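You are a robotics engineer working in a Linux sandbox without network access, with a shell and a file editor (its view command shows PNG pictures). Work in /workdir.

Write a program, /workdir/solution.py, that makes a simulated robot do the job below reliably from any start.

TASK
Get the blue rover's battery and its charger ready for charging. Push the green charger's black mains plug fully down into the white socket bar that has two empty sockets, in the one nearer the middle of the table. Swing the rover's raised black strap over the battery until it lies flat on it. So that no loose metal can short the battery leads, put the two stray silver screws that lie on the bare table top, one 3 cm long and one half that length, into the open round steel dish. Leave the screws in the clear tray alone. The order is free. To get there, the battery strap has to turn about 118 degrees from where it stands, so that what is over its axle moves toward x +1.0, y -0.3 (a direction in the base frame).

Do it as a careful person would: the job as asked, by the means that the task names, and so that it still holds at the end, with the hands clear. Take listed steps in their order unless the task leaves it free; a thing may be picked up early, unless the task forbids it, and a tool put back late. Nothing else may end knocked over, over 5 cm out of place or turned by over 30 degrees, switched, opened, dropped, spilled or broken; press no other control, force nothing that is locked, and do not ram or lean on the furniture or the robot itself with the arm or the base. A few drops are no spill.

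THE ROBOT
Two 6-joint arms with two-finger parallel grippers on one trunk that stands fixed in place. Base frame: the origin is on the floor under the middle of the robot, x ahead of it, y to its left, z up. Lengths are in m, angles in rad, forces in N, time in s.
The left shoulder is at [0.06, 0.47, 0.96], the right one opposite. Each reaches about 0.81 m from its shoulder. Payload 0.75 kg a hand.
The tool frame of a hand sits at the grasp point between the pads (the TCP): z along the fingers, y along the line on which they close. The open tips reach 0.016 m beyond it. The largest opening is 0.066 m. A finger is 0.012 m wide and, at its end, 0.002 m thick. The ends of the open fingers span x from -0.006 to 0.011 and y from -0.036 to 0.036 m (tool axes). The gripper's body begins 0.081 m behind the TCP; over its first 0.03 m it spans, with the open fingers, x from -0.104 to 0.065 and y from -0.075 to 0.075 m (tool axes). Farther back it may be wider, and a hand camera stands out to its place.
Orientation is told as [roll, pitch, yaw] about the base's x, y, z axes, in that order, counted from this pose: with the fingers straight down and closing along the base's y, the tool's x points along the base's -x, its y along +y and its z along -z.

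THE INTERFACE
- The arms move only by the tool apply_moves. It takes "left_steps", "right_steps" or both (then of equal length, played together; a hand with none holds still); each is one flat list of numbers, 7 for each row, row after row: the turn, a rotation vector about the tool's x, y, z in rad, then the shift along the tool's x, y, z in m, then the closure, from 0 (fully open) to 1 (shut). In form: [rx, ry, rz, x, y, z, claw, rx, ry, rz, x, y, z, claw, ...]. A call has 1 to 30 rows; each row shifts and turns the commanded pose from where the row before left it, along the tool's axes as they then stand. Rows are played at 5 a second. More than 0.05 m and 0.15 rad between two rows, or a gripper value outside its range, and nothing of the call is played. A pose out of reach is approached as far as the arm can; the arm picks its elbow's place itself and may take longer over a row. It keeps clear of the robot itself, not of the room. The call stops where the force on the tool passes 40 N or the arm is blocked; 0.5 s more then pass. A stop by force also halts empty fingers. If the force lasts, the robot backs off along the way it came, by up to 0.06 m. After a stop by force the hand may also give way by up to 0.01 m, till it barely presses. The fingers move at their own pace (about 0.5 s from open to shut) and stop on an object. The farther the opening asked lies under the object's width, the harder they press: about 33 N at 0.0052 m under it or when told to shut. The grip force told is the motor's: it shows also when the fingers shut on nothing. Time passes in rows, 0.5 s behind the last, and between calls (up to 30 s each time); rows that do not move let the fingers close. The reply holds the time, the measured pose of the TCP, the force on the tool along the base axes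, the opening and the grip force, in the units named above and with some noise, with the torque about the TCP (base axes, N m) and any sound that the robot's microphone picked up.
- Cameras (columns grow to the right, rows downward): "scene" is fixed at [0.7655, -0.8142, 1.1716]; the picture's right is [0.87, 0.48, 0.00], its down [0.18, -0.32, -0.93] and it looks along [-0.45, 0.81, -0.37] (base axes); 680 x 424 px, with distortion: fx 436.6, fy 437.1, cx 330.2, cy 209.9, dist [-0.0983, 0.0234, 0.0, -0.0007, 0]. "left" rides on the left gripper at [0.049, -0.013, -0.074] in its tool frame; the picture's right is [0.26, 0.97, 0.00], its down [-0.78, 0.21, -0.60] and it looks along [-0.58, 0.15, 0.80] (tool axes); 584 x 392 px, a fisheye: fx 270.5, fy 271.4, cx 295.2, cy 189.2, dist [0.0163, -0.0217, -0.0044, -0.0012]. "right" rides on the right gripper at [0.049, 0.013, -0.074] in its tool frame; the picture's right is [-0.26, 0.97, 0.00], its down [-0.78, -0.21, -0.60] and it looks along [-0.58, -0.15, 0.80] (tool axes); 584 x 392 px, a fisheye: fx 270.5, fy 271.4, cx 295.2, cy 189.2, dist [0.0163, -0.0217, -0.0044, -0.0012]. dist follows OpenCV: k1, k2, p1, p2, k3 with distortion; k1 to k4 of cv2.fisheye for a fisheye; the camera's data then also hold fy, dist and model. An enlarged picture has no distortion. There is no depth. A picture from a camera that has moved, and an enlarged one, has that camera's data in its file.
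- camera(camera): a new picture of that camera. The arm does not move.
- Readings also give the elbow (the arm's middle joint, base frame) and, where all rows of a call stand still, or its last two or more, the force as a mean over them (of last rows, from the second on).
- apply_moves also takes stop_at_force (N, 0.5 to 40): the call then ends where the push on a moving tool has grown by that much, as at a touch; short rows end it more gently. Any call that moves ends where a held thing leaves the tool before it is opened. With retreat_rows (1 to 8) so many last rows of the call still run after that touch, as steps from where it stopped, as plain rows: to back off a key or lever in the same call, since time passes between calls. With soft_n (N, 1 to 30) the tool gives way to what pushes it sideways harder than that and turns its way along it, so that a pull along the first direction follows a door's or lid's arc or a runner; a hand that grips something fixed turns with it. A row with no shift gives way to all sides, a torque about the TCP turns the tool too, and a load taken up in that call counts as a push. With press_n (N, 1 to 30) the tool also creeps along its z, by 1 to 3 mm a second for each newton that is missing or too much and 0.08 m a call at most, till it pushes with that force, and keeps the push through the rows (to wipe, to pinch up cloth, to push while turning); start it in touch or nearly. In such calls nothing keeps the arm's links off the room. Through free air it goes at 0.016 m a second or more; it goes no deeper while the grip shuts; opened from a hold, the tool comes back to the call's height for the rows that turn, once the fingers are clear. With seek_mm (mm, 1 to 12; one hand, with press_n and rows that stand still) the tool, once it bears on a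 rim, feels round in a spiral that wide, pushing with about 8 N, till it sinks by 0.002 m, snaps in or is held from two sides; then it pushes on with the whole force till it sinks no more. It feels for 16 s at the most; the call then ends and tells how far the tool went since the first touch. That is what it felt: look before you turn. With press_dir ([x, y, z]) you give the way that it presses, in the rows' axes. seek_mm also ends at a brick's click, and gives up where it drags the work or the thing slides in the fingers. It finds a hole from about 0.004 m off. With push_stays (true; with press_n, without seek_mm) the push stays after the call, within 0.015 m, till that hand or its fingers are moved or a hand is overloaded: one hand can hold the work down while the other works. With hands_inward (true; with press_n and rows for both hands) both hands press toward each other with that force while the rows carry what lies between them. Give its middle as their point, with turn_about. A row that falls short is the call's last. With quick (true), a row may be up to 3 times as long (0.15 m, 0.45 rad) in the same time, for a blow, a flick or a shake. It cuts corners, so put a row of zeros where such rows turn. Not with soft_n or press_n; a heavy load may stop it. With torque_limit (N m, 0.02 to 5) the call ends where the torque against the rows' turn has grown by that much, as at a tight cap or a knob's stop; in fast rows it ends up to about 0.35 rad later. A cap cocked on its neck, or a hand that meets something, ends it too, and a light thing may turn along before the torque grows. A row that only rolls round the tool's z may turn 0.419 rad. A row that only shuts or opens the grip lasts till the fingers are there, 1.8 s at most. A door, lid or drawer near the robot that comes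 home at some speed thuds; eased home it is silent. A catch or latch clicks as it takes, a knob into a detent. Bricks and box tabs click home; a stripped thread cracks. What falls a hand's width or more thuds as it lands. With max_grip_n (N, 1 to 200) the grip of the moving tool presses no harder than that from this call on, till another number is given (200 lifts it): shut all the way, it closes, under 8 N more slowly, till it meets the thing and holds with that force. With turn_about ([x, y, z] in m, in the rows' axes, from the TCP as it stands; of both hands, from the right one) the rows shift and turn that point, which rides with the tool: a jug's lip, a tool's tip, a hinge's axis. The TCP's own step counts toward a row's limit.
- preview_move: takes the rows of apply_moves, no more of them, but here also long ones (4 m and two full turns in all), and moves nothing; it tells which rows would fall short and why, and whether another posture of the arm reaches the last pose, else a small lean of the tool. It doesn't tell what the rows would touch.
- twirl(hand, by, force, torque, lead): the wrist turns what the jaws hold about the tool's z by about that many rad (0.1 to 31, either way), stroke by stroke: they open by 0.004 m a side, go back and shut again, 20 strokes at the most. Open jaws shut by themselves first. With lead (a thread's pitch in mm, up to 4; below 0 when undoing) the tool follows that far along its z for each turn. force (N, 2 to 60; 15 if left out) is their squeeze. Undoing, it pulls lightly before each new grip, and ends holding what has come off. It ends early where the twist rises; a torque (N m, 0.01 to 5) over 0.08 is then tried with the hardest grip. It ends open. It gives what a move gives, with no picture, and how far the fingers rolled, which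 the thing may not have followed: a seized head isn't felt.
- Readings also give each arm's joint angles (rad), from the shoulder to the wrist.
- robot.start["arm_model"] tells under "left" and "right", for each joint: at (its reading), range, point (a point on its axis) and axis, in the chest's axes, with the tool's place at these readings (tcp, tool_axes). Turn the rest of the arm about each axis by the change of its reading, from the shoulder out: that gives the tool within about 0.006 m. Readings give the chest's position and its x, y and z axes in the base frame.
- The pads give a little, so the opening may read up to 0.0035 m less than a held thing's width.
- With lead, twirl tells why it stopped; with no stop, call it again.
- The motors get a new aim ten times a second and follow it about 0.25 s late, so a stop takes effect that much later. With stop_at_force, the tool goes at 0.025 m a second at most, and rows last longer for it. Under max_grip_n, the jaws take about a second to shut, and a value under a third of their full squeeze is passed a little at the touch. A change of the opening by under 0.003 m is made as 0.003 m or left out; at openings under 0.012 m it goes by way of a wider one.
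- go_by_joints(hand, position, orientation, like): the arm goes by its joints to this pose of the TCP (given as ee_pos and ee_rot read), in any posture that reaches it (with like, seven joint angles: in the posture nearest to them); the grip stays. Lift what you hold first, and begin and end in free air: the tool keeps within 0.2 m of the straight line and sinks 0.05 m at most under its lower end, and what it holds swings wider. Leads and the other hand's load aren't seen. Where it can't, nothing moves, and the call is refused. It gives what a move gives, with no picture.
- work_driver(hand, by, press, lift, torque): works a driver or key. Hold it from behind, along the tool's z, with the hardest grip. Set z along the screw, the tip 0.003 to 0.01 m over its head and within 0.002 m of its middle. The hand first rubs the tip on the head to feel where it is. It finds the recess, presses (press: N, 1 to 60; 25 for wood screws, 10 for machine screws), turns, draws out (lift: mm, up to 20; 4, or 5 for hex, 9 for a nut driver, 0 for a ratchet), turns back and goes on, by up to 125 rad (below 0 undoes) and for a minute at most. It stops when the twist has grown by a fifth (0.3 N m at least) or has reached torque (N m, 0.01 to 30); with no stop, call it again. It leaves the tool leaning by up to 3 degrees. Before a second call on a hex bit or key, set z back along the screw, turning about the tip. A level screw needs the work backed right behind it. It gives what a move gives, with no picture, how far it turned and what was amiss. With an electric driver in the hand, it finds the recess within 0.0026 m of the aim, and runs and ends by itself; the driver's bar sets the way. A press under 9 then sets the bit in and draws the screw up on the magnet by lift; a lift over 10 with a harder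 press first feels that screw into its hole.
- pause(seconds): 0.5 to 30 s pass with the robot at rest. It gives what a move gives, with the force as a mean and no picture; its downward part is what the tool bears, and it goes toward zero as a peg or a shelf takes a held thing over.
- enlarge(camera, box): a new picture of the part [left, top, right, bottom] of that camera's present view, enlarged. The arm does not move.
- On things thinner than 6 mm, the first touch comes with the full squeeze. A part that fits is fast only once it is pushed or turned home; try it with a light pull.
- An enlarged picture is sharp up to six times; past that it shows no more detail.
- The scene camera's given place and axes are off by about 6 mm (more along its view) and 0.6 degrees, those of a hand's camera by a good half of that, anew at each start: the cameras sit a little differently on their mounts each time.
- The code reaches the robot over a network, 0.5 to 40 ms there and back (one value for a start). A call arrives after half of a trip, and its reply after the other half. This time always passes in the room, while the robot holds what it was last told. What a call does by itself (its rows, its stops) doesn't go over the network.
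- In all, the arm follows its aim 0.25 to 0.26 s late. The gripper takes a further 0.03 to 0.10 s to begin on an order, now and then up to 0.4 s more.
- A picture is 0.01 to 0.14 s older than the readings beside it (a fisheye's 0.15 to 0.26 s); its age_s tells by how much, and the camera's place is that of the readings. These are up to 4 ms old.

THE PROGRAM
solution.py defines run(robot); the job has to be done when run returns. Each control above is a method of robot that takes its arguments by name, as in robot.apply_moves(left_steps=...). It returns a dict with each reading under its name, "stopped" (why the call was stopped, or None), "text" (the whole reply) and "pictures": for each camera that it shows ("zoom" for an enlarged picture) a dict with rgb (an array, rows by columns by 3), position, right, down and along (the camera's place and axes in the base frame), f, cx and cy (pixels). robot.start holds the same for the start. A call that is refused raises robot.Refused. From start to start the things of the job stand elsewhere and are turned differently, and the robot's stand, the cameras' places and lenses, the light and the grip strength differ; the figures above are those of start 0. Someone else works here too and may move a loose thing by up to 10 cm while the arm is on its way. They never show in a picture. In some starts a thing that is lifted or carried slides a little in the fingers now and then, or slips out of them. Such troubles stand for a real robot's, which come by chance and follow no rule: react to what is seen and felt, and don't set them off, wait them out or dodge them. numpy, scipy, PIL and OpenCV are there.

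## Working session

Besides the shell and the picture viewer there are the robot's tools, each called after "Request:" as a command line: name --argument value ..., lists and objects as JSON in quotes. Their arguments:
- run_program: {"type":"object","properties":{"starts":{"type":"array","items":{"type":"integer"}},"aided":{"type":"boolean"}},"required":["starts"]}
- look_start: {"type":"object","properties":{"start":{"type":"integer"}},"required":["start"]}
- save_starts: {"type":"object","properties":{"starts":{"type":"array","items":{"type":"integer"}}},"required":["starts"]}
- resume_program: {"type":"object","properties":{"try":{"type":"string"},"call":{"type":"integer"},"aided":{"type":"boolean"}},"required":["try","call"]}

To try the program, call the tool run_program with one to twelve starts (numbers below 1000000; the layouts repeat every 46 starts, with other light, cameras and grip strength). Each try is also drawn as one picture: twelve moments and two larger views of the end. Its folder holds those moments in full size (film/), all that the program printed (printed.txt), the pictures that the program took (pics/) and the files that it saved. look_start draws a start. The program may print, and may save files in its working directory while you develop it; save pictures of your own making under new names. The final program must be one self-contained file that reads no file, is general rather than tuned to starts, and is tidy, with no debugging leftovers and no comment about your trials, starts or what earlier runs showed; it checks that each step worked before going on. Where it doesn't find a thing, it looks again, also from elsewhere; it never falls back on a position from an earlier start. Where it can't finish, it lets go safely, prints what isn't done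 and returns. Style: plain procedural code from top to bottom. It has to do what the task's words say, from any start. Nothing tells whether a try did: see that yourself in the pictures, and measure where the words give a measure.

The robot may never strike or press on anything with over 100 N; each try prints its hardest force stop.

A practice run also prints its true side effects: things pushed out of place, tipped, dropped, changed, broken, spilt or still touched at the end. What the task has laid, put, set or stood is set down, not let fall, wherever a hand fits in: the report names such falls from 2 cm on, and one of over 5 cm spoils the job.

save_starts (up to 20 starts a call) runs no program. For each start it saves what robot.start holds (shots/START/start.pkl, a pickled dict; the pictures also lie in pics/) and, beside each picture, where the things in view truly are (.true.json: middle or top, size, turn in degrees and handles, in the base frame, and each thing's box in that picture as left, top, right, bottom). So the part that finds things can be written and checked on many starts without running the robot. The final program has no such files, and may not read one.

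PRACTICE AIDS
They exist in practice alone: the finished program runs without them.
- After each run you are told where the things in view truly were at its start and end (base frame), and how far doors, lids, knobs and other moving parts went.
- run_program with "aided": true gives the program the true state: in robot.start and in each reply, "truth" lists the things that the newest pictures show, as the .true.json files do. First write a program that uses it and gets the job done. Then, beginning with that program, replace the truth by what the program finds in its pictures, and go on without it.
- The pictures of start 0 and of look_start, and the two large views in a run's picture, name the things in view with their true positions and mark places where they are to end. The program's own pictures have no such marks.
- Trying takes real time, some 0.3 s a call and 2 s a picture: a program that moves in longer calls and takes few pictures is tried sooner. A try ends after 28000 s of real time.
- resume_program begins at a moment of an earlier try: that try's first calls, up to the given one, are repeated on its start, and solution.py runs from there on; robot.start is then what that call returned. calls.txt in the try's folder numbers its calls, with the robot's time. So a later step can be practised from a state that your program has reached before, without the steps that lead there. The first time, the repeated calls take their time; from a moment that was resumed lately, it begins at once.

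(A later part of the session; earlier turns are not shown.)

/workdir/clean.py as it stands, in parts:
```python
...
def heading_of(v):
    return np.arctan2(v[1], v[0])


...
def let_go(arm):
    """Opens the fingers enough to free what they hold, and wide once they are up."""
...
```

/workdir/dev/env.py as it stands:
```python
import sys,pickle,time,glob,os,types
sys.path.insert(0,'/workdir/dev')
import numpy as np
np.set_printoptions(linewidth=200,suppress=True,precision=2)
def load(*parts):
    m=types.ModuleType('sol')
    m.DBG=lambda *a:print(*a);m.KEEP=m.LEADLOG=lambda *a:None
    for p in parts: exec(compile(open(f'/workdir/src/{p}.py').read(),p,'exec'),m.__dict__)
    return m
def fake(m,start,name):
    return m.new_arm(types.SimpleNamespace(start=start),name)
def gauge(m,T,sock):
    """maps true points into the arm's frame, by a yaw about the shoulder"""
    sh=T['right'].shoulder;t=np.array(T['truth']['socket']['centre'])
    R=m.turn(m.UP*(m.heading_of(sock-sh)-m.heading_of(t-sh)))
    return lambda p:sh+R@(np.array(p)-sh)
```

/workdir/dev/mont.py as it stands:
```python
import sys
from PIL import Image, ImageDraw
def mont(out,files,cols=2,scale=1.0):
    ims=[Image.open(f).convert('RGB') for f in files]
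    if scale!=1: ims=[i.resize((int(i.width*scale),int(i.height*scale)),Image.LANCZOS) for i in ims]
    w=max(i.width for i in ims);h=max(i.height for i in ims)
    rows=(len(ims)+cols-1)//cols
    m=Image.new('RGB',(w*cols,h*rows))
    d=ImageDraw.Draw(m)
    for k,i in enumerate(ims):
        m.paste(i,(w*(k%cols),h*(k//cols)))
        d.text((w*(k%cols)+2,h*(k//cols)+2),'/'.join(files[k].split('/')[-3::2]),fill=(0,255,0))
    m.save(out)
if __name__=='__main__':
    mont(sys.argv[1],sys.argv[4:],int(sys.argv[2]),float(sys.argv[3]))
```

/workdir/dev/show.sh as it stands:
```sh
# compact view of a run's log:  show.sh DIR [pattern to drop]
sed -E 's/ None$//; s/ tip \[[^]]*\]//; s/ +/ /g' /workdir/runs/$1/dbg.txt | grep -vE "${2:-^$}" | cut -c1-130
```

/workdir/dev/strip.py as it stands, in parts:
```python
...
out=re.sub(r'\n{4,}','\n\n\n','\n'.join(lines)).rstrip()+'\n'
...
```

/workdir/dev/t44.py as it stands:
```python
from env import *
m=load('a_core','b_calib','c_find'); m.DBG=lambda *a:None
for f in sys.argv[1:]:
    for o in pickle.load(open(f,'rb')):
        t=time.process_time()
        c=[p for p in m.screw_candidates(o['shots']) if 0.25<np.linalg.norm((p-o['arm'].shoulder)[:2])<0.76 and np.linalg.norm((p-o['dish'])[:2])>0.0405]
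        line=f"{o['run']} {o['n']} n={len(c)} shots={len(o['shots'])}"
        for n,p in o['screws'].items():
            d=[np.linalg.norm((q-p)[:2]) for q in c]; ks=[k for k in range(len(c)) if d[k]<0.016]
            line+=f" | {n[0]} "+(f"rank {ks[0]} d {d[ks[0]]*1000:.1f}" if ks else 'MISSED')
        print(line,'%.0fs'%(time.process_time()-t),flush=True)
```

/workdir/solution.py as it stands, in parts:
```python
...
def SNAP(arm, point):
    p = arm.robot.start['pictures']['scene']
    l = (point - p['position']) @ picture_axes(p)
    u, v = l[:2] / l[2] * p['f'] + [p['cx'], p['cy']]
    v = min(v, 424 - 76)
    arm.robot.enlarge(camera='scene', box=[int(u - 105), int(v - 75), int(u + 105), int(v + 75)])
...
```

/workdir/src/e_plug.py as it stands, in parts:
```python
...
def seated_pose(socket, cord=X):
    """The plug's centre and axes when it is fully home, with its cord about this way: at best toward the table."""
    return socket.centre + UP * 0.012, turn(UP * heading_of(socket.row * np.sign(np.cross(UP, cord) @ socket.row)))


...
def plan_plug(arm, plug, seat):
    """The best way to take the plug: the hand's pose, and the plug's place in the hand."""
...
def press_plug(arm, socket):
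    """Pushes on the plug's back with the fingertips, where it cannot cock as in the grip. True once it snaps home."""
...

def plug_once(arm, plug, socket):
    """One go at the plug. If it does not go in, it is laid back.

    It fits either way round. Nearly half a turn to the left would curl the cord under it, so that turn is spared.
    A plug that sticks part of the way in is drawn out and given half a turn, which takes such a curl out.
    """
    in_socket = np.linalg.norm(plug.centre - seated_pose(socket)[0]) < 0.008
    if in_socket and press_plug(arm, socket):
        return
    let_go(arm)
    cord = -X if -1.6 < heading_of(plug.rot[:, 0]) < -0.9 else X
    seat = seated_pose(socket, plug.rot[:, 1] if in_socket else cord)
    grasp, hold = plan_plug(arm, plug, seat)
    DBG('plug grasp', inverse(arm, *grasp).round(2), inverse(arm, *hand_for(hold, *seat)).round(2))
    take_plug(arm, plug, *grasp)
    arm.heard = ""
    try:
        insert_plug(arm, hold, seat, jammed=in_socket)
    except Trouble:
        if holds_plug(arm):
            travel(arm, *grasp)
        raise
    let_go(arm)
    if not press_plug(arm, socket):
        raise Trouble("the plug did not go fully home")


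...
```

Request:
run_program --starts '[39,29,37]' --aided true

```text
start 39: the program ran to its end; ended at 468 s after 301 calls; force stops 0; side effects: none; picture: runs/033_start39/film.png
truly, at the start (base frame, m): battery charger plug middle [0.505, -0.269, 0.761], turned -68.0 degrees; socket middle [0.352, -0.31, 0.768], turned 90.0 degrees; battery strap middle [0.472, 0.259, 0.88], turned to 120.0 degrees (shut -3.0, open 170.0); long screw middle [0.574, -0.111, 0.742], turned -131.0 degrees; steel parts dish middle [0.59, -0.25, 0.752], turned 90.0 degrees; short screw middle [0.518, -0.348, 0.742], turned 36.0 degrees; balance wire middle [0.45, 0.121, 0.798]; balance wire middle [0.453, 0.119, 0.799]; balance wire middle [0.456, 0.118, 0.798]; balance wire middle [0.458, 0.118, 0.798]; battery power lead middle [0.484, 0.092, 0.799]; start button middle [0.407, -0.038, 0.788], slid to -0.0 (shut 0.0, open 0.002); battery return lead middle [0.495, 0.09, 0.796]; balance board middle [0.34, 0.055, 0.744], turned 90.0 degrees; balance board lead middle [0.344, 0.011, 0.746]; charger mode switch middle [0.407, -0.08, 0.789], slid to 0.0 (shut 0.0, open 0.01)
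truly, at the end (base frame, m): battery charger plug middle [0.352, -0.31, 0.782], turned -90.0 degrees; socket middle [0.352, -0.31, 0.768], turned 90.0 degrees; battery strap middle [0.519, 0.246, 0.852], turned to -0.4 degrees (shut -3.0, open 170.0); long screw middle [0.584, -0.266, 0.749], turned -157.0 degrees; steel parts dish middle [0.59, -0.25, 0.752], turned 90.0 degrees; short screw middle [0.588, -0.241, 0.749], turned 16.0 degrees; slotted wall panel middle [0.408, 0.331, 0.849], turned 76.0 degrees; motor nut middle [0.428, 0.262, 0.827], turned 76.0 degrees; motor nut middle [0.419, 0.234, 0.827], turned 76.0 degrees; battery charger cord middle [0.323, -0.241, 0.782]; motor nut middle [0.444, 0.226, 0.827], turned 76.0 degrees; rover battery middle [0.518, 0.266, 0.839], turned 76.0 degrees; drive wheel middle [0.395, 0.255, 0.778], turned to 0.0 degrees (shut 0.0, open 360.0); rover chassis middle [0.56, 0.396, 0.805], turned 76.0 degrees; organiser lid middle [0.525, 0.623, 0.818], turned to 91.0 degrees (shut 0.0, open 92.0); controller module middle [0.595, 0.338, 0.849], turned 76.0 degrees
truly, parts that move: battery strap turns from -3 (shut) to 170 (open) degrees: 120 at the start, -0.4 to 120 on the way, -0.4 at the end; start button slides from 0 (shut) to 2 (open) mm: -0 at the start, -0 to -0 on the way, -0 at the end; charger mode switch slides from 0 (shut) to 10 (open) mm: 0 at the start, 0 to 0 on the way, 0 at the end; drive wheel turns from 0 (shut) to 360 (open) degrees: 0 at the start, 0 to 0 on the way, 0 at the end; organiser lid turns from 0 (shut) to 92 (open) degrees: 91 at the start, 91 to 91 on the way, 91 at the end; drive wheel turns from 0 (shut) to 360 (open) degrees: 0 at the start, 0 to 0 on the way, 0 at the end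; drive wheel turns from 0 (shut) to 360 (open) degrees: 0 at the start, 0 to 0 on the way, 0 at the end; drive wheel turns from 0 (shut) to 360 (open) degrees: 0 at the start, 0 to 0 on the way, 0 at the end

start 29: the program ran to its end; ended at 673 s after 452 calls; force stops 2, the hardest at 45 N; side effects: none; picture: runs/033_start29/film.png
truly, at the start (base frame, m): battery charger plug middle [0.477, -0.159, 0.761], turned -75.0 degrees; socket middle [0.352, -0.26, 0.768], turned 90.0 degrees; battery strap middle [0.472, 0.309, 0.88], turned to 120.0 degrees (shut -3.0, open 170.0); long screw middle [0.541, -0.094, 0.742], turned -33.0 degrees; steel parts dish middle [0.572, -0.224, 0.752], turned -74.0 degrees; short screw middle [0.466, -0.275, 0.742], turned -129.0 degrees; charge current dial middle [0.408, -0.071, 0.793], turned to 0.0 degrees (shut 0.0, open 180.0); balance wire middle [0.45, 0.171, 0.798]; battery charger cord middle [0.424, -0.174, 0.764]; balance wire middle [0.453, 0.169, 0.799]; balance wire middle [0.456, 0.168, 0.798]; balance wire middle [0.458, 0.168, 0.798]; battery power lead middle [0.484, 0.142, 0.799]; balance board middle [0.34, 0.105, 0.744], turned 90.0 degrees; charger mode switch middle [0.407, -0.03, 0.789], slid to 0.0 (shut 0.0, open 0.01); start button middle [0.407, 0.012, 0.788], slid to -0.0 (shut 0.0, open 0.002)
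truly, at the end (base frame, m): battery charger plug middle [0.352, -0.26, 0.782], turned 90.0 degrees; socket middle [0.352, -0.26, 0.768], turned 90.0 degrees; battery strap middle [0.519, 0.296, 0.852], turned to -0.4 degrees (shut -3.0, open 170.0); long screw middle [0.578, -0.216, 0.749], turned 15.0 degrees; steel parts dish middle [0.572, -0.224, 0.752], turned -74.0 degrees; short screw middle [0.57, -0.232, 0.749], turned -151.0 degrees; slotted wall panel middle [0.407, 0.382, 0.849], turned 76.0 degrees; motor nut middle [0.427, 0.314, 0.827], turned 76.0 degrees; motor nut middle [0.418, 0.285, 0.827], turned 76.0 degrees; drive wheel middle [0.394, 0.306, 0.778], turned to 0.0 degrees (shut 0.0, open 360.0); rover battery middle [0.517, 0.317, 0.839], turned 76.0 degrees; rover chassis middle [0.559, 0.447, 0.805], turned 76.0 degrees; controller module middle [0.594, 0.388, 0.849], turned 76.0 degrees; timber stand middle [0.524, 0.331, 0.776], turned 76.0 degrees; organiser lid middle [0.525, 0.673, 0.818], turned to 91.0 degrees (shut 0.0, open 92.0); battery charger cord middle [0.405, -0.196, 0.772]
truly, parts that move: battery strap turns from -3 (shut) to 170 (open) degrees: 120 at the start, -0.4 to 120 on the way, -0.4 at the end; charge current dial turns from 0 (shut) to 180 (open) degrees: 0 at the start, 0 to 0 on the way, 0 at the end; charger mode switch slides from 0 (shut) to 10 (open) mm: 0 at the start, 0 to 0 on the way, 0 at the end; start button slides from 0 (shut) to 2 (open) mm: -0 at the start, -0 to -0 on the way, -0 at the end; drive wheel turns from 0 (shut) to 360 (open) degrees: 0 at the start, 0 to 0 on the way, 0 at the end; organiser lid turns from 0 (shut) to 92 (open) degrees: 91 at the start, 91 to 91 on the way, 91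 at the end; drive wheel turns from 0 (shut) to 360 (open) degrees: 0 at the start, 0 to 0 on the way, 0 at the end; drive wheel turns from 0 (shut) to 360 (open) degrees: 0 at the start, 0 to 0 on the way, 0 at the end
187 TROUBLE the plug did not go fully home

start 37: the program ran to its end; ended at 688 s after 410 calls; force stops 0; side effects: none; picture: runs/033_start37/film.png
truly, at the start (base frame, m): battery charger plug middle [0.555, -0.385, 0.761], turned -107.0 degrees; socket middle [0.352, -0.36, 0.768], turned 90.0 degrees; battery strap middle [0.472, 0.209, 0.88], turned to 120.0 degrees (shut -3.0, open 170.0); long screw middle [0.551, -0.168, 0.742], turned -97.0 degrees; steel parts dish middle [0.588, -0.284, 0.752], turned 51.0 degrees; short screw middle [0.436, -0.51, 0.742], turned -175.0 degrees; motor nut middle [0.417, 0.186, 0.827], turned 75.0 degrees; motor nut middle [0.441, 0.178, 0.827], turned 75.0 degrees; balance wire middle [0.45, 0.071, 0.798]; balance wire middle [0.453, 0.069, 0.799]; balance wire middle [0.456, 0.068, 0.798]; balance wire middle [0.458, 0.068, 0.798]; balance board middle [0.34, 0.005, 0.744], turned 90.0 degrees; slotted wall panel middle [0.407, 0.283, 0.849], turned 75.0 degrees; battery power lead middle [0.484, 0.042, 0.799]; drive wheel middle [0.393, 0.208, 0.778], turned to 0.0 degrees (shut 0.0, open 360.0)
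truly, at the end (base frame, m): battery charger plug middle [0.352, -0.36, 0.781], turned 90.0 degrees; socket middle [0.352, -0.36, 0.768], turned 90.0 degrees; battery strap middle [0.519, 0.196, 0.852], turned to -0.4 degrees (shut -3.0, open 170.0); long screw middle [0.577, -0.281, 0.749], turned -161.0 degrees; steel parts dish middle [0.588, -0.284, 0.752], turned 51.0 degrees; short screw middle [0.587, -0.289, 0.749], turned -157.0 degrees; slotted wall panel middle [0.408, 0.282, 0.849], turned 76.0 degrees; organiser lid middle [0.525, 0.573, 0.818], turned to 91.0 degrees (shut 0.0, open 92.0); battery charger cord middle [0.419, -0.306, 0.759]; motor nut middle [0.427, 0.213, 0.827], turned 76.0 degrees; motor nut middle [0.451, 0.208, 0.827], turned 76.0 degrees; motor nut middle [0.418, 0.184, 0.827], turned 76.0 degrees; rover battery middle [0.518, 0.216, 0.839], turned 76.0 degrees; rover chassis middle [0.56, 0.347, 0.805], turned 76.0 degrees; controller module middle [0.594, 0.288, 0.849], turned 76.0 degrees; motor nut middle [0.443, 0.176, 0.827], turned 76.0 degrees
truly, parts that move: battery strap turns from -3 (shut) to 170 (open) degrees: 120 at the start, -0.4 to 120 on the way, -0.4 at the end; drive wheel turns from 0 (shut) to 360 (open) degrees: 0 at the start, 0 to 0 on the way, 0 at the end; reverse switch slides from 0 (shut) to 3 (open) mm: 0 at the start, 0 to 0 on the way, 0 at the end; organiser lid turns from 0 (shut) to 92 (open) degrees: 91 at the start, 91 to 91 on the way, 91 at the end; drive wheel turns from 0 (shut) to 360 (open) degrees: 0 at the start, 0 to 0 on the way, 0 at the end; drive wheel turns from 0 (shut) to 360 (open) degrees: 0 at the start, 0 to 0 on the way, 0 at the end; charge current dial turns from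 0 (shut) to 180 (open) degrees: 0 at the start, 0 to 0 on the way, 0 at the end; drive wheel turns from 0 (shut) to 360 (open) degrees: 0 at the start, 0 to 0 on the way, 0 at the end
```

```bash
cd /workdir && sh dev/show.sh 033_start29 'touch|over screw' | awk '$1>=100 && $1<=330' | grep -v 'push [34]' | head -60; ls runs/033_start29/pics/*zoom.png | sed 's/.*\///' | sort -n | tr '\n' ' '; echo; sh dev/show.sh 033_start37 'touch|over screw|push' | awk '$1>=190' | head -70
```

```text
105 plug [ 0.6006 -0.0021 0.7544] [ 90.1 -1.6 -12.5] 0.5667
105 plug [ 0.6015 -0.0002 0.752 ] [ 88.1 -0. -13.9] 0.55
114 plug [ 0.4803 -0.1671 0.7705] [-76.1 0.7 -0.4] 0.9833
114 plug grasp [0.62 0.8 1.27 0.02 1.08 0.37] [0.6 0.34 2.06 0. 0.75 0.62]
118 refit [ 0.3 0.4 -1.2] [-0.1 -0. 0.4] 0.95
125 aloft
133 refit [ 0.2 0.4 -0.6] [-1.1 -0. 0.1] 0.65
137 above err [ 0.2 -0.4 -0.3] F [12.9, 8.9, -6.1] w 0.0352
138 in 11.9 err [ 0.3 -0.2 2.9] F [4.4, 2.4, 7.8] w 0.0352
139 push 5.1 err [1.7 0.6 7.1] F [1.7, 0.8, 18.1] w 0.0352
144 push 2.6 err [ 4.7 1.6 12.1] F [3.1, -0.3, 28.9] w 0.0352
155 push 5.1 err [0.7 0. 7.1] F [-3.3, -1.8, 28.6] w 0.0125
168 push 2.9 err [2. 1.1 9.4] F [-1.8, -1.8, 32.6] w 0.0121
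169 push 2.9 err [ 2.4 1.3 10.9] F [-2.3, -1.5, 33.8] w 0.0121
170 push 2.8 err [ 3. 1.5 12.3] F [-3.2, -1.5, 38.2] w 0.0121
180 push 2.9 err [1.9 0.4 6.4] F [-0.5, 1.7, 23.2] w 0.0114
181 push 2.9 err [2.3 0.8 7.9] F [-0.5, 0.1, 27.1] w 0.0114
182 push 2.9 err [2.7 0.9 9.4] F [-1.1, 0.0, 28.8] w 0.0114
183 push 2.9 err [ 3.1 1.2 10.9] F [0.8, 0.3, 30.9] w 0.0114
184 push 2.8 err [ 3.5 1.5 12.3] F [-1.3, -0.9, 35.6] w 0.0114
185 push 2.6 err [ 4. 1.8 13.6] F [-1.4, -2.7, 37.7] w 0.0114
186 stop stopped in row 1 (right hand): the force on the tool passed its limit at 45 N (the readings are from after the
186 push 2.9 err [0. 0. 0.] F [0.7, 0.0, 5.1] w 0.0117 stopped in row 1 (right hand): the force on the tool passed its limit at 45
187 TROUBLE the plug did not go fully home
217 plug [ 0.354 -0.2666 0.7953] [-91.2 -6.7 -0.9] 0.8333
217 plug [ 0.3541 -0.2667 0.7953] [-91.9 1.9 0.5] 0.9333
225 push 2.9 err [1.9 0.1 7.9] F [-0.2, -0.2, 26.8] w 0.0117
226 push 2.9 err [2.3 0.3 9.4] F [-3.4, -3.5, 27.2] w 0.0117
227 push 2.9 err [ 2.6 0.6 10.9] F [-2.2, -1.6, 29.6] w 0.0117
228 push 2.8 err [ 3.1 1. 12.3] F [-3.0, -1.9, 34.8] w 0.0117
241 push 2.6 err [ 3.8 3.5 12.1] F [1.2, 1.4, 30.9] w 0.0119
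242 push 1.9 err [ 4.3 3.7 12.9] F [-2.8, -1.9, 31.0] w 0.0119
243 push 1.8 err [ 5.1 3.8 14.3] F [-3.8, -2.5, 36.4] w 0.0119
244 push 1.7 err [ 5.6 3.9 15.7] F [-2.2, -2.0, 39.7] w 0.0119
250 push 1.8 err [1.6 1.1 3.8] F [1.1, 0.6, 19.7] w 0.0114
251 push 1.8 err [2. 1.3 5.3] F [-0.8, -0.5, 21.6] w 0.0112
252 push 1.7 err [2.5 1.7 6.7] F [0.0, 0.3, 24.9] w 0.0112
253 push 1.7 err [2.9 1.9 8.2] F [-0.8, 0.7, 26.8] w 0.0112
254 push 1.6 err [3.4 2.3 9.6] F [-0.8, 0.0, 29.3] w 0.0112
255 push 1.6 err [ 3.8 2.5 11.1] F [-0.5, -0.2, 33.2] w 0.0112
256 push 1.5 err [ 4.3 2.8 12.5] F [-1.8, -1.7, 37.5] w 0.0112
257 stop stopped in row 1 (right hand): the force on the tool passed its limit at 45 N (the readings are from after the
257 push 2.0 err [0. 0. 0.] F [0.9, -0.4, 4.7] w 0.0114 stopped in row 1 (right hand): the force on the tool passed its limit at 4
261 plug grasp [ 0.6 0.31 2.09 0.03 0.72 -2.54] [0.6 0.34 2.06 0. 0.75 0.62]
266 refit [-0.3 -0.1 1.2] [-0.1 0.4 0.9] 0.9
272 aloft
281 refit [-0.4 0.2 -2.8] [0.4 0. 0.4] 0.7
287 above err [-0.4 0.3 -0.1] F [1.4, -0.2, 5.6] w 0.0352
288 in 12.1 err [-0.7 -0.8 3.1] F [2.8, -2.0, 13.0] w 0.0352
289 push 6.1 err [0.8 0.1 8.1] F [-1.4, -5.5, 24.0] w 0.0352
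290 push 5.6 err [1.3 0.3 9.1] F [-0.9, -4.9, 24.7] w 0.0352
305 push 2.6 err [3.5 0.1 9.1] F [-2.1, -0.9, 24.5] w 0.0114
306 push 2.3 err [ 3.9 0.3 10.3] F [-2.9, -2.9, 29.8] w 0.0114
307 push -1.2 snap err [3.5 0.4 8.3] F [-0.4, -0.8, 22.6] w 0.0114
308 push -1.4 snap err [3.9 0.8 9.6] F [1.5, 0.5, 24.5] w 0.0114
309 push -1.6 snap err [ 4.5 1.2 10.9] F [3.5, 1.2, 30.3] w 0.0114
310 push -1.6 snap err [ 5. 1.6 12.4] F [0.3, 1.0, 33.2] w 0.0117
055_zoom.png 059_zoom.png 063_zoom.png 109_zoom.png 112_zoom.png 116_zoom.png 119_zoom.png 123_zoom.png 126_zoom.png 130_zoom.png 133_zoom.png 136_zoom.png 141_zoom.png 152_zoom.png 154_zoom.png 157_zoom.png 171_zoom.png 222_zoom.png 225_zoom.png 229_zoom.png 242_zoom.png 245_zoom.png 248_zoom.png 301_zoom.png 312_zoom.png 314_zoom.png 317_zoom.png 330_zoom.png 354_zoom.png 357_zoom.png 360_zoom.png 363_zoom.png 366_zoom.png 369_zoom.png 372_zoom.png 376_zoom.png 379_zoom.png 382_zoom.png 385_zoom.png 388_zoom.png 391_zoom.png 395_zoom.png 398_zoom.png 402_zoom.png 405_zoom.png 408_zoom.png 413_zoom.png 429_zoom.png 432_zoom.png 446_zoom.png 450_zoom.png 453_zoom.png 456_zoom.png 459_zoom.png 463_zoom.png 475_zoom.png 478_zoom.png 491_zoom.png 494_zoom.png 
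215 dish [ 0.595 -0.297 0.763] 0.8163
224 screw long screw [ 0.5597 -0.1785 0.742 ] 78 0.5569 0.6033
224 glints 0.3272 0.0714
224 grasp skew 0 pitch -2 roll 0 over -0.0557 [ 0.53 1.09 0.8 0.04 1.23 -0.85]
232 screw long screw [ 0.5592 -0.178 0.742 ] 78 0.7713 0.7713
245 true long screw [0.551, -0.168, 0.742] -97.0 3
246 soft err [0.3 0.1 5.4] F [4.6, 2.2, 8.5] w 0.0051
247 shut 1.7 err [0.4 0.3 5.5] F [17.9, 10.0, 9.8] w 0.0047
248 true long screw [0.551, -0.167, 0.742] -100.0 3
250 lifted err [-1.2 2.1 -0.1] F [-1.6, -0.6, -7.1] w 0.0047
253 dish [ 0.592 -0.297 0.763] 0.6064
254 in dish err [-0.8 -0.8 3.2] F [-13.0, -4.4, 3.3] w 0.0047
264 dish [ 0.595 -0.296 0.763] 0.7724
264 filled 132.125
273 screw short screw [ 0.7648 -0.47 0.742 ] 336 0.1474 0.2603
282 screw short screw [ 0.3008 -0.5833 0.742 ] 270 0.1178 0.2011
291 screw short screw [ 0.4772 -0.5177 0.742 ] 0 0.2047 0.267
300 screw short screw [ 0.4565 -0.0385 0.742 ] 96 0.2882 0.3212
309 screw long screw [ 0.7485 -0.1955 0.742 ] 90 0.3212 0.3311
318 screw short screw [ 0.7505 -0.4405 0.742 ] 90 0.189 0.1944
363 dish [ 0.595 -0.297 0.763] 0.7599
372 screw short screw [ 0.4374 -0.5187 0.742 ] 6 0.469 0.4838
372 glints 0.1336 0.3167
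372 grasp skew 0 pitch 0 roll 0 over -0.0155 [-0.13 0.51 1.97 0. 0.66 -0.23]
376 screw short screw [ 0.4354 -0.5192 0.742 ] 186 0.7133 0.7133
389 true short screw [0.436, -0.51, 0.742] -175.0 6
390 soft err [0.7 1.9 3.8] F [3.9, 0.8, 18.2] w 0.0051
391 shut -0.1 err [0.7 1.9 3.9] F [-1.1, 2.4, 16.5] w 0.0047
392 true short screw [0.435, -0.508, 0.743] -177.0 11
394 lifted err [1.1 0.8 0.1] F [-2.0, 0.6, -9.1] w 0.0047
397 dish [ 0.591 -0.298 0.763] 0.529
398 in dish err [-3.9 -0.3 -4.3] F [-1.2, 0.5, 5.2] w 0.0047
408 dish [ 0.595 -0.296 0.763] 0.781
408 filled 209.9375
```

```bash
cd /workdir && P=runs/033_start29/pics; python3 dev/mont.py dev/a.png 4 0.55 $P/152_zoom.png $P/154_zoom.png $P/157_zoom.png $P/171_zoom.png $P/242_zoom.png $P/245_zoom.png $P/248_zoom.png $P/317_zoom.png
```

```text
(no output)
```

View /workdir/dev/a.png

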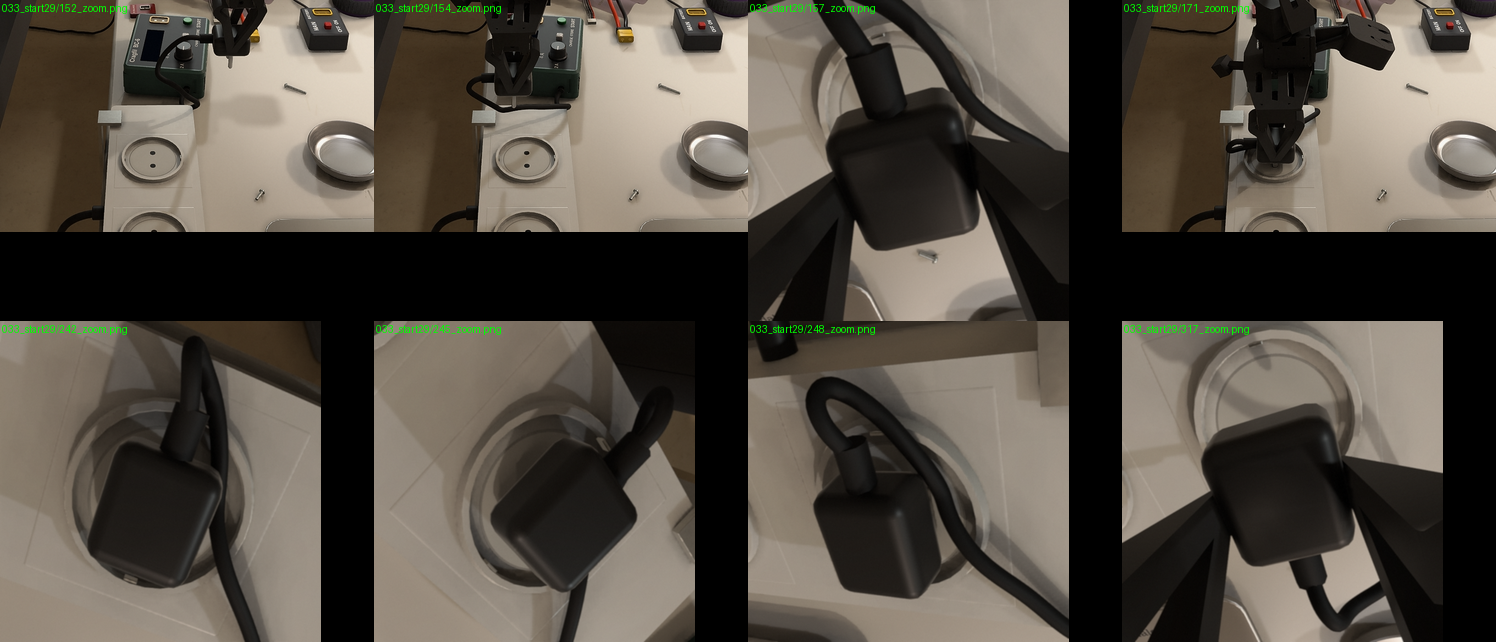

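```bash
cd /workdir/dev && cat t32.py | head -30; python3 t32.py 033 >/dev/null 2>&1; ls tl | tail -4; python3 t44.py tl/033_start37.pkl tl/033_start29.pkl tl/033_start39.pkl
```

```text
# collects the search tours with the true screws' places in the arm's frame
from env import *
m=load('a_core','b_calib','c_find'); m.DBG=lambda *a:None
os.makedirs('tl',exist_ok=True)
for f in sorted(glob.glob('/workdir/runs/0[2-9]*/calls.pkl')):
    name=f.split('/')[-2]
    if name[:3] in('020','021') or os.path.exists(f'tl/{name}.pkl'): continue
    start,log,truth,kept,lead=pickle.load(open(f,'rb'))
    T=[k for k in kept if k[0]=='tour']
    if not T or 'socket' not in truth: continue
    _,_,_,arm,socket=T[0]
    g=gauge(m,dict(right=arm,truth=truth),socket.centre)
    out=[]
    for k in kept:
        if k[0]=='tiles':
            th={t['name']:t for t in start.get('truth',[])}
            for _,_,r in log[:k[1]]:
                for t in r.get('truth',[]) or []: th[t['name']]=t
            out.append(dict(run=name,n=k[1],shots=k[2],dish=k[3],socket=socket,arm=arm,screws={s:g(th[s]['centre']) for s in m.SCREWS if s in th and th[s]['centre'][2]<0.745}))
    pickle.dump(out,open(f'tl/{name}.pkl','wb'))
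    del start,log,kept
030_start39.pkl
033_start29.pkl
033_start37.pkl
033_start39.pkl
033_start37 215 n=197 shots=15 | l rank 0 d 4.2 | s rank 13 d 2.6 22s
033_start37 363 n=184 shots=15 | s rank 1 d 8.2 17s
033_start29 358 n=185 shots=15 | l rank 0 d 4.9 | s rank 1 d 2.8 17s
033_start39 205 n=194 shots=15 | l rank 1 d 1.6 | s rank 0 d 3.7 18s
```

```bash
cd /workdir && python3 - <<'EOF'
p='src/e_plug.py'
s=open(p).read()
a=s.index('def plug_once('); b=s.index('    grasp, hold = plan_plug(arm, plug, seat)')
s=s[:a]+'''def cord_way(plug, socket, jammed):
    """Which way the cord is to point in the socket, where the plug fits either way round.

    Far from the charger, a cord that points at the robot already bends to the left, and a long left turn would curl
    it under the plug. A plug that has jammed gets half a turn, which takes such a curl out.
    """
    if jammed:
        return plug.rot[:, 1]
    return -X if -1.6 < heading_of(plug.rot[:, 0]) < -0.9 and plug.centre[1] < socket.centre[1] + 0.07 else X


def plug_once(arm, plug, socket):
    """One go at the plug. If it does not go in, it is laid back."""
    in_socket = np.linalg.norm(plug.centre - seated_pose(socket)[0]) < 0.008
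    if in_socket and press_plug(arm, socket):
        return
    let_go(arm)
    seat = seated_pose(socket, cord_way(plug, socket, jammed=in_socket))
'''+s[b:]
s='\n'.join(l for l in s.split('\n') if 'SNAP(' not in l)
open(p,'w').write(s)
EOF
python3 dev/strip.py && cp clean.py solution.py && cp clean.py dev/clean_v2.py && rm -rf src_v2 && cp -r src src_v2 && md5sum solution.py && sed -n '/^def insert_plug/,/^def plug_in(/p' solution.py; python3 -m pyflakes solution.py 2>&1 | head
```

```text
unused: set() lines 1450 longest 119
ada0fd8bd953e8e4282f9e584fd07e00  solution.py
def insert_plug(arm, hold, seat, jammed):
    """Brings the plug in nose first, so that its cord trails behind, and pushes it into the socket.

    Where the plug has to pass over its cord, it does so high up, where the cord hangs below the pins, and near the
    charger, where the cord is slack.
    """
    tip, rot = hand_for(hold, *seat)
    reversed_seat = seat[1][0, 1] > 0
    carry_plug(arm, forward(arm, arm.aim)[0] * [1, 1, 0] + UP * (tip[2] + PLUG_LIFT), None, 0.008)
    if jammed or reversed_seat or arm.aim[5] - inverse(arm, tip, rot)[5] > 1.9:
        carry_plug(arm, tip + [0.09, 0.08, PLUG_ALOFT], None, 0.015)
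        carry_plug(arm, tip + [0.09, 0.08, PLUG_ALOFT], rot, 0.02)
    carry_plug(arm, tip + ([-0.02, 0.04, PLUG_LIFT + 0.02] if reversed_seat else [0.1, 0.04, PLUG_LIFT]), rot, 0.02)
    push_down(arm, find_holes(arm, hold, seat), 28)


def press_plug(arm, socket):
    """Pushes on the plug's back with the fingertips, where it cannot cock as in the grip. True once it snaps home."""
    rot = leaning(arm, socket.centre, 0.0)
    for shift, most in ((0.0, 33), (0.004, 37), (-0.004, 40)):
        back = socket.centre + UP * 0.024 + np.cross(UP, socket.row) * shift - rot @ PAD_MIDDLE
        travel(arm, back + UP * 0.02, rot)
        set_fingers(arm, 0.012)
        settle(arm)
        left = push_down(arm, back, most)
        if left < -0.006:
            return False
        if "snap" in arm.heard and left < 0.003:
            return True
    return False


def cord_way(plug, socket, jammed):
    """Which way the cord is to point in the socket, where the plug fits either way round.

    Far from the charger, a cord that points at the robot already bends to the left, and a long left turn would curl
    it under the plug. A plug that has jammed gets half a turn, which takes such a curl out.
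    """
    if jammed:
        return plug.rot[:, 1]
    return -X if -1.6 < heading_of(plug.rot[:, 0]) < -0.9 and plug.centre[1] < socket.centre[1] + 0.07 else X


def plug_once(arm, plug, socket):
    """One go at the plug. If it does not go in, it is laid back."""
    in_socket = np.linalg.norm(plug.centre - seated_pose(socket)[0]) < 0.008
    if in_socket and press_plug(arm, socket):
        return
    let_go(arm)
    seat = seated_pose(socket, cord_way(plug, socket, jammed=in_socket))
    grasp, hold = plan_plug(arm, plug, seat)
    take_plug(arm, plug, *grasp)
    arm.heard = ""
    try:
        insert_plug(arm, hold, seat, jammed=in_socket)
    except Trouble:
        if holds_plug(arm):
            travel(arm, *grasp)
        raise
    let_go(arm)
    if not press_plug(arm, socket):
        raise Trouble("the plug did not go fully home")


def plug_in(arm, shots, socket):
python3.13: No module named pyflakes
```

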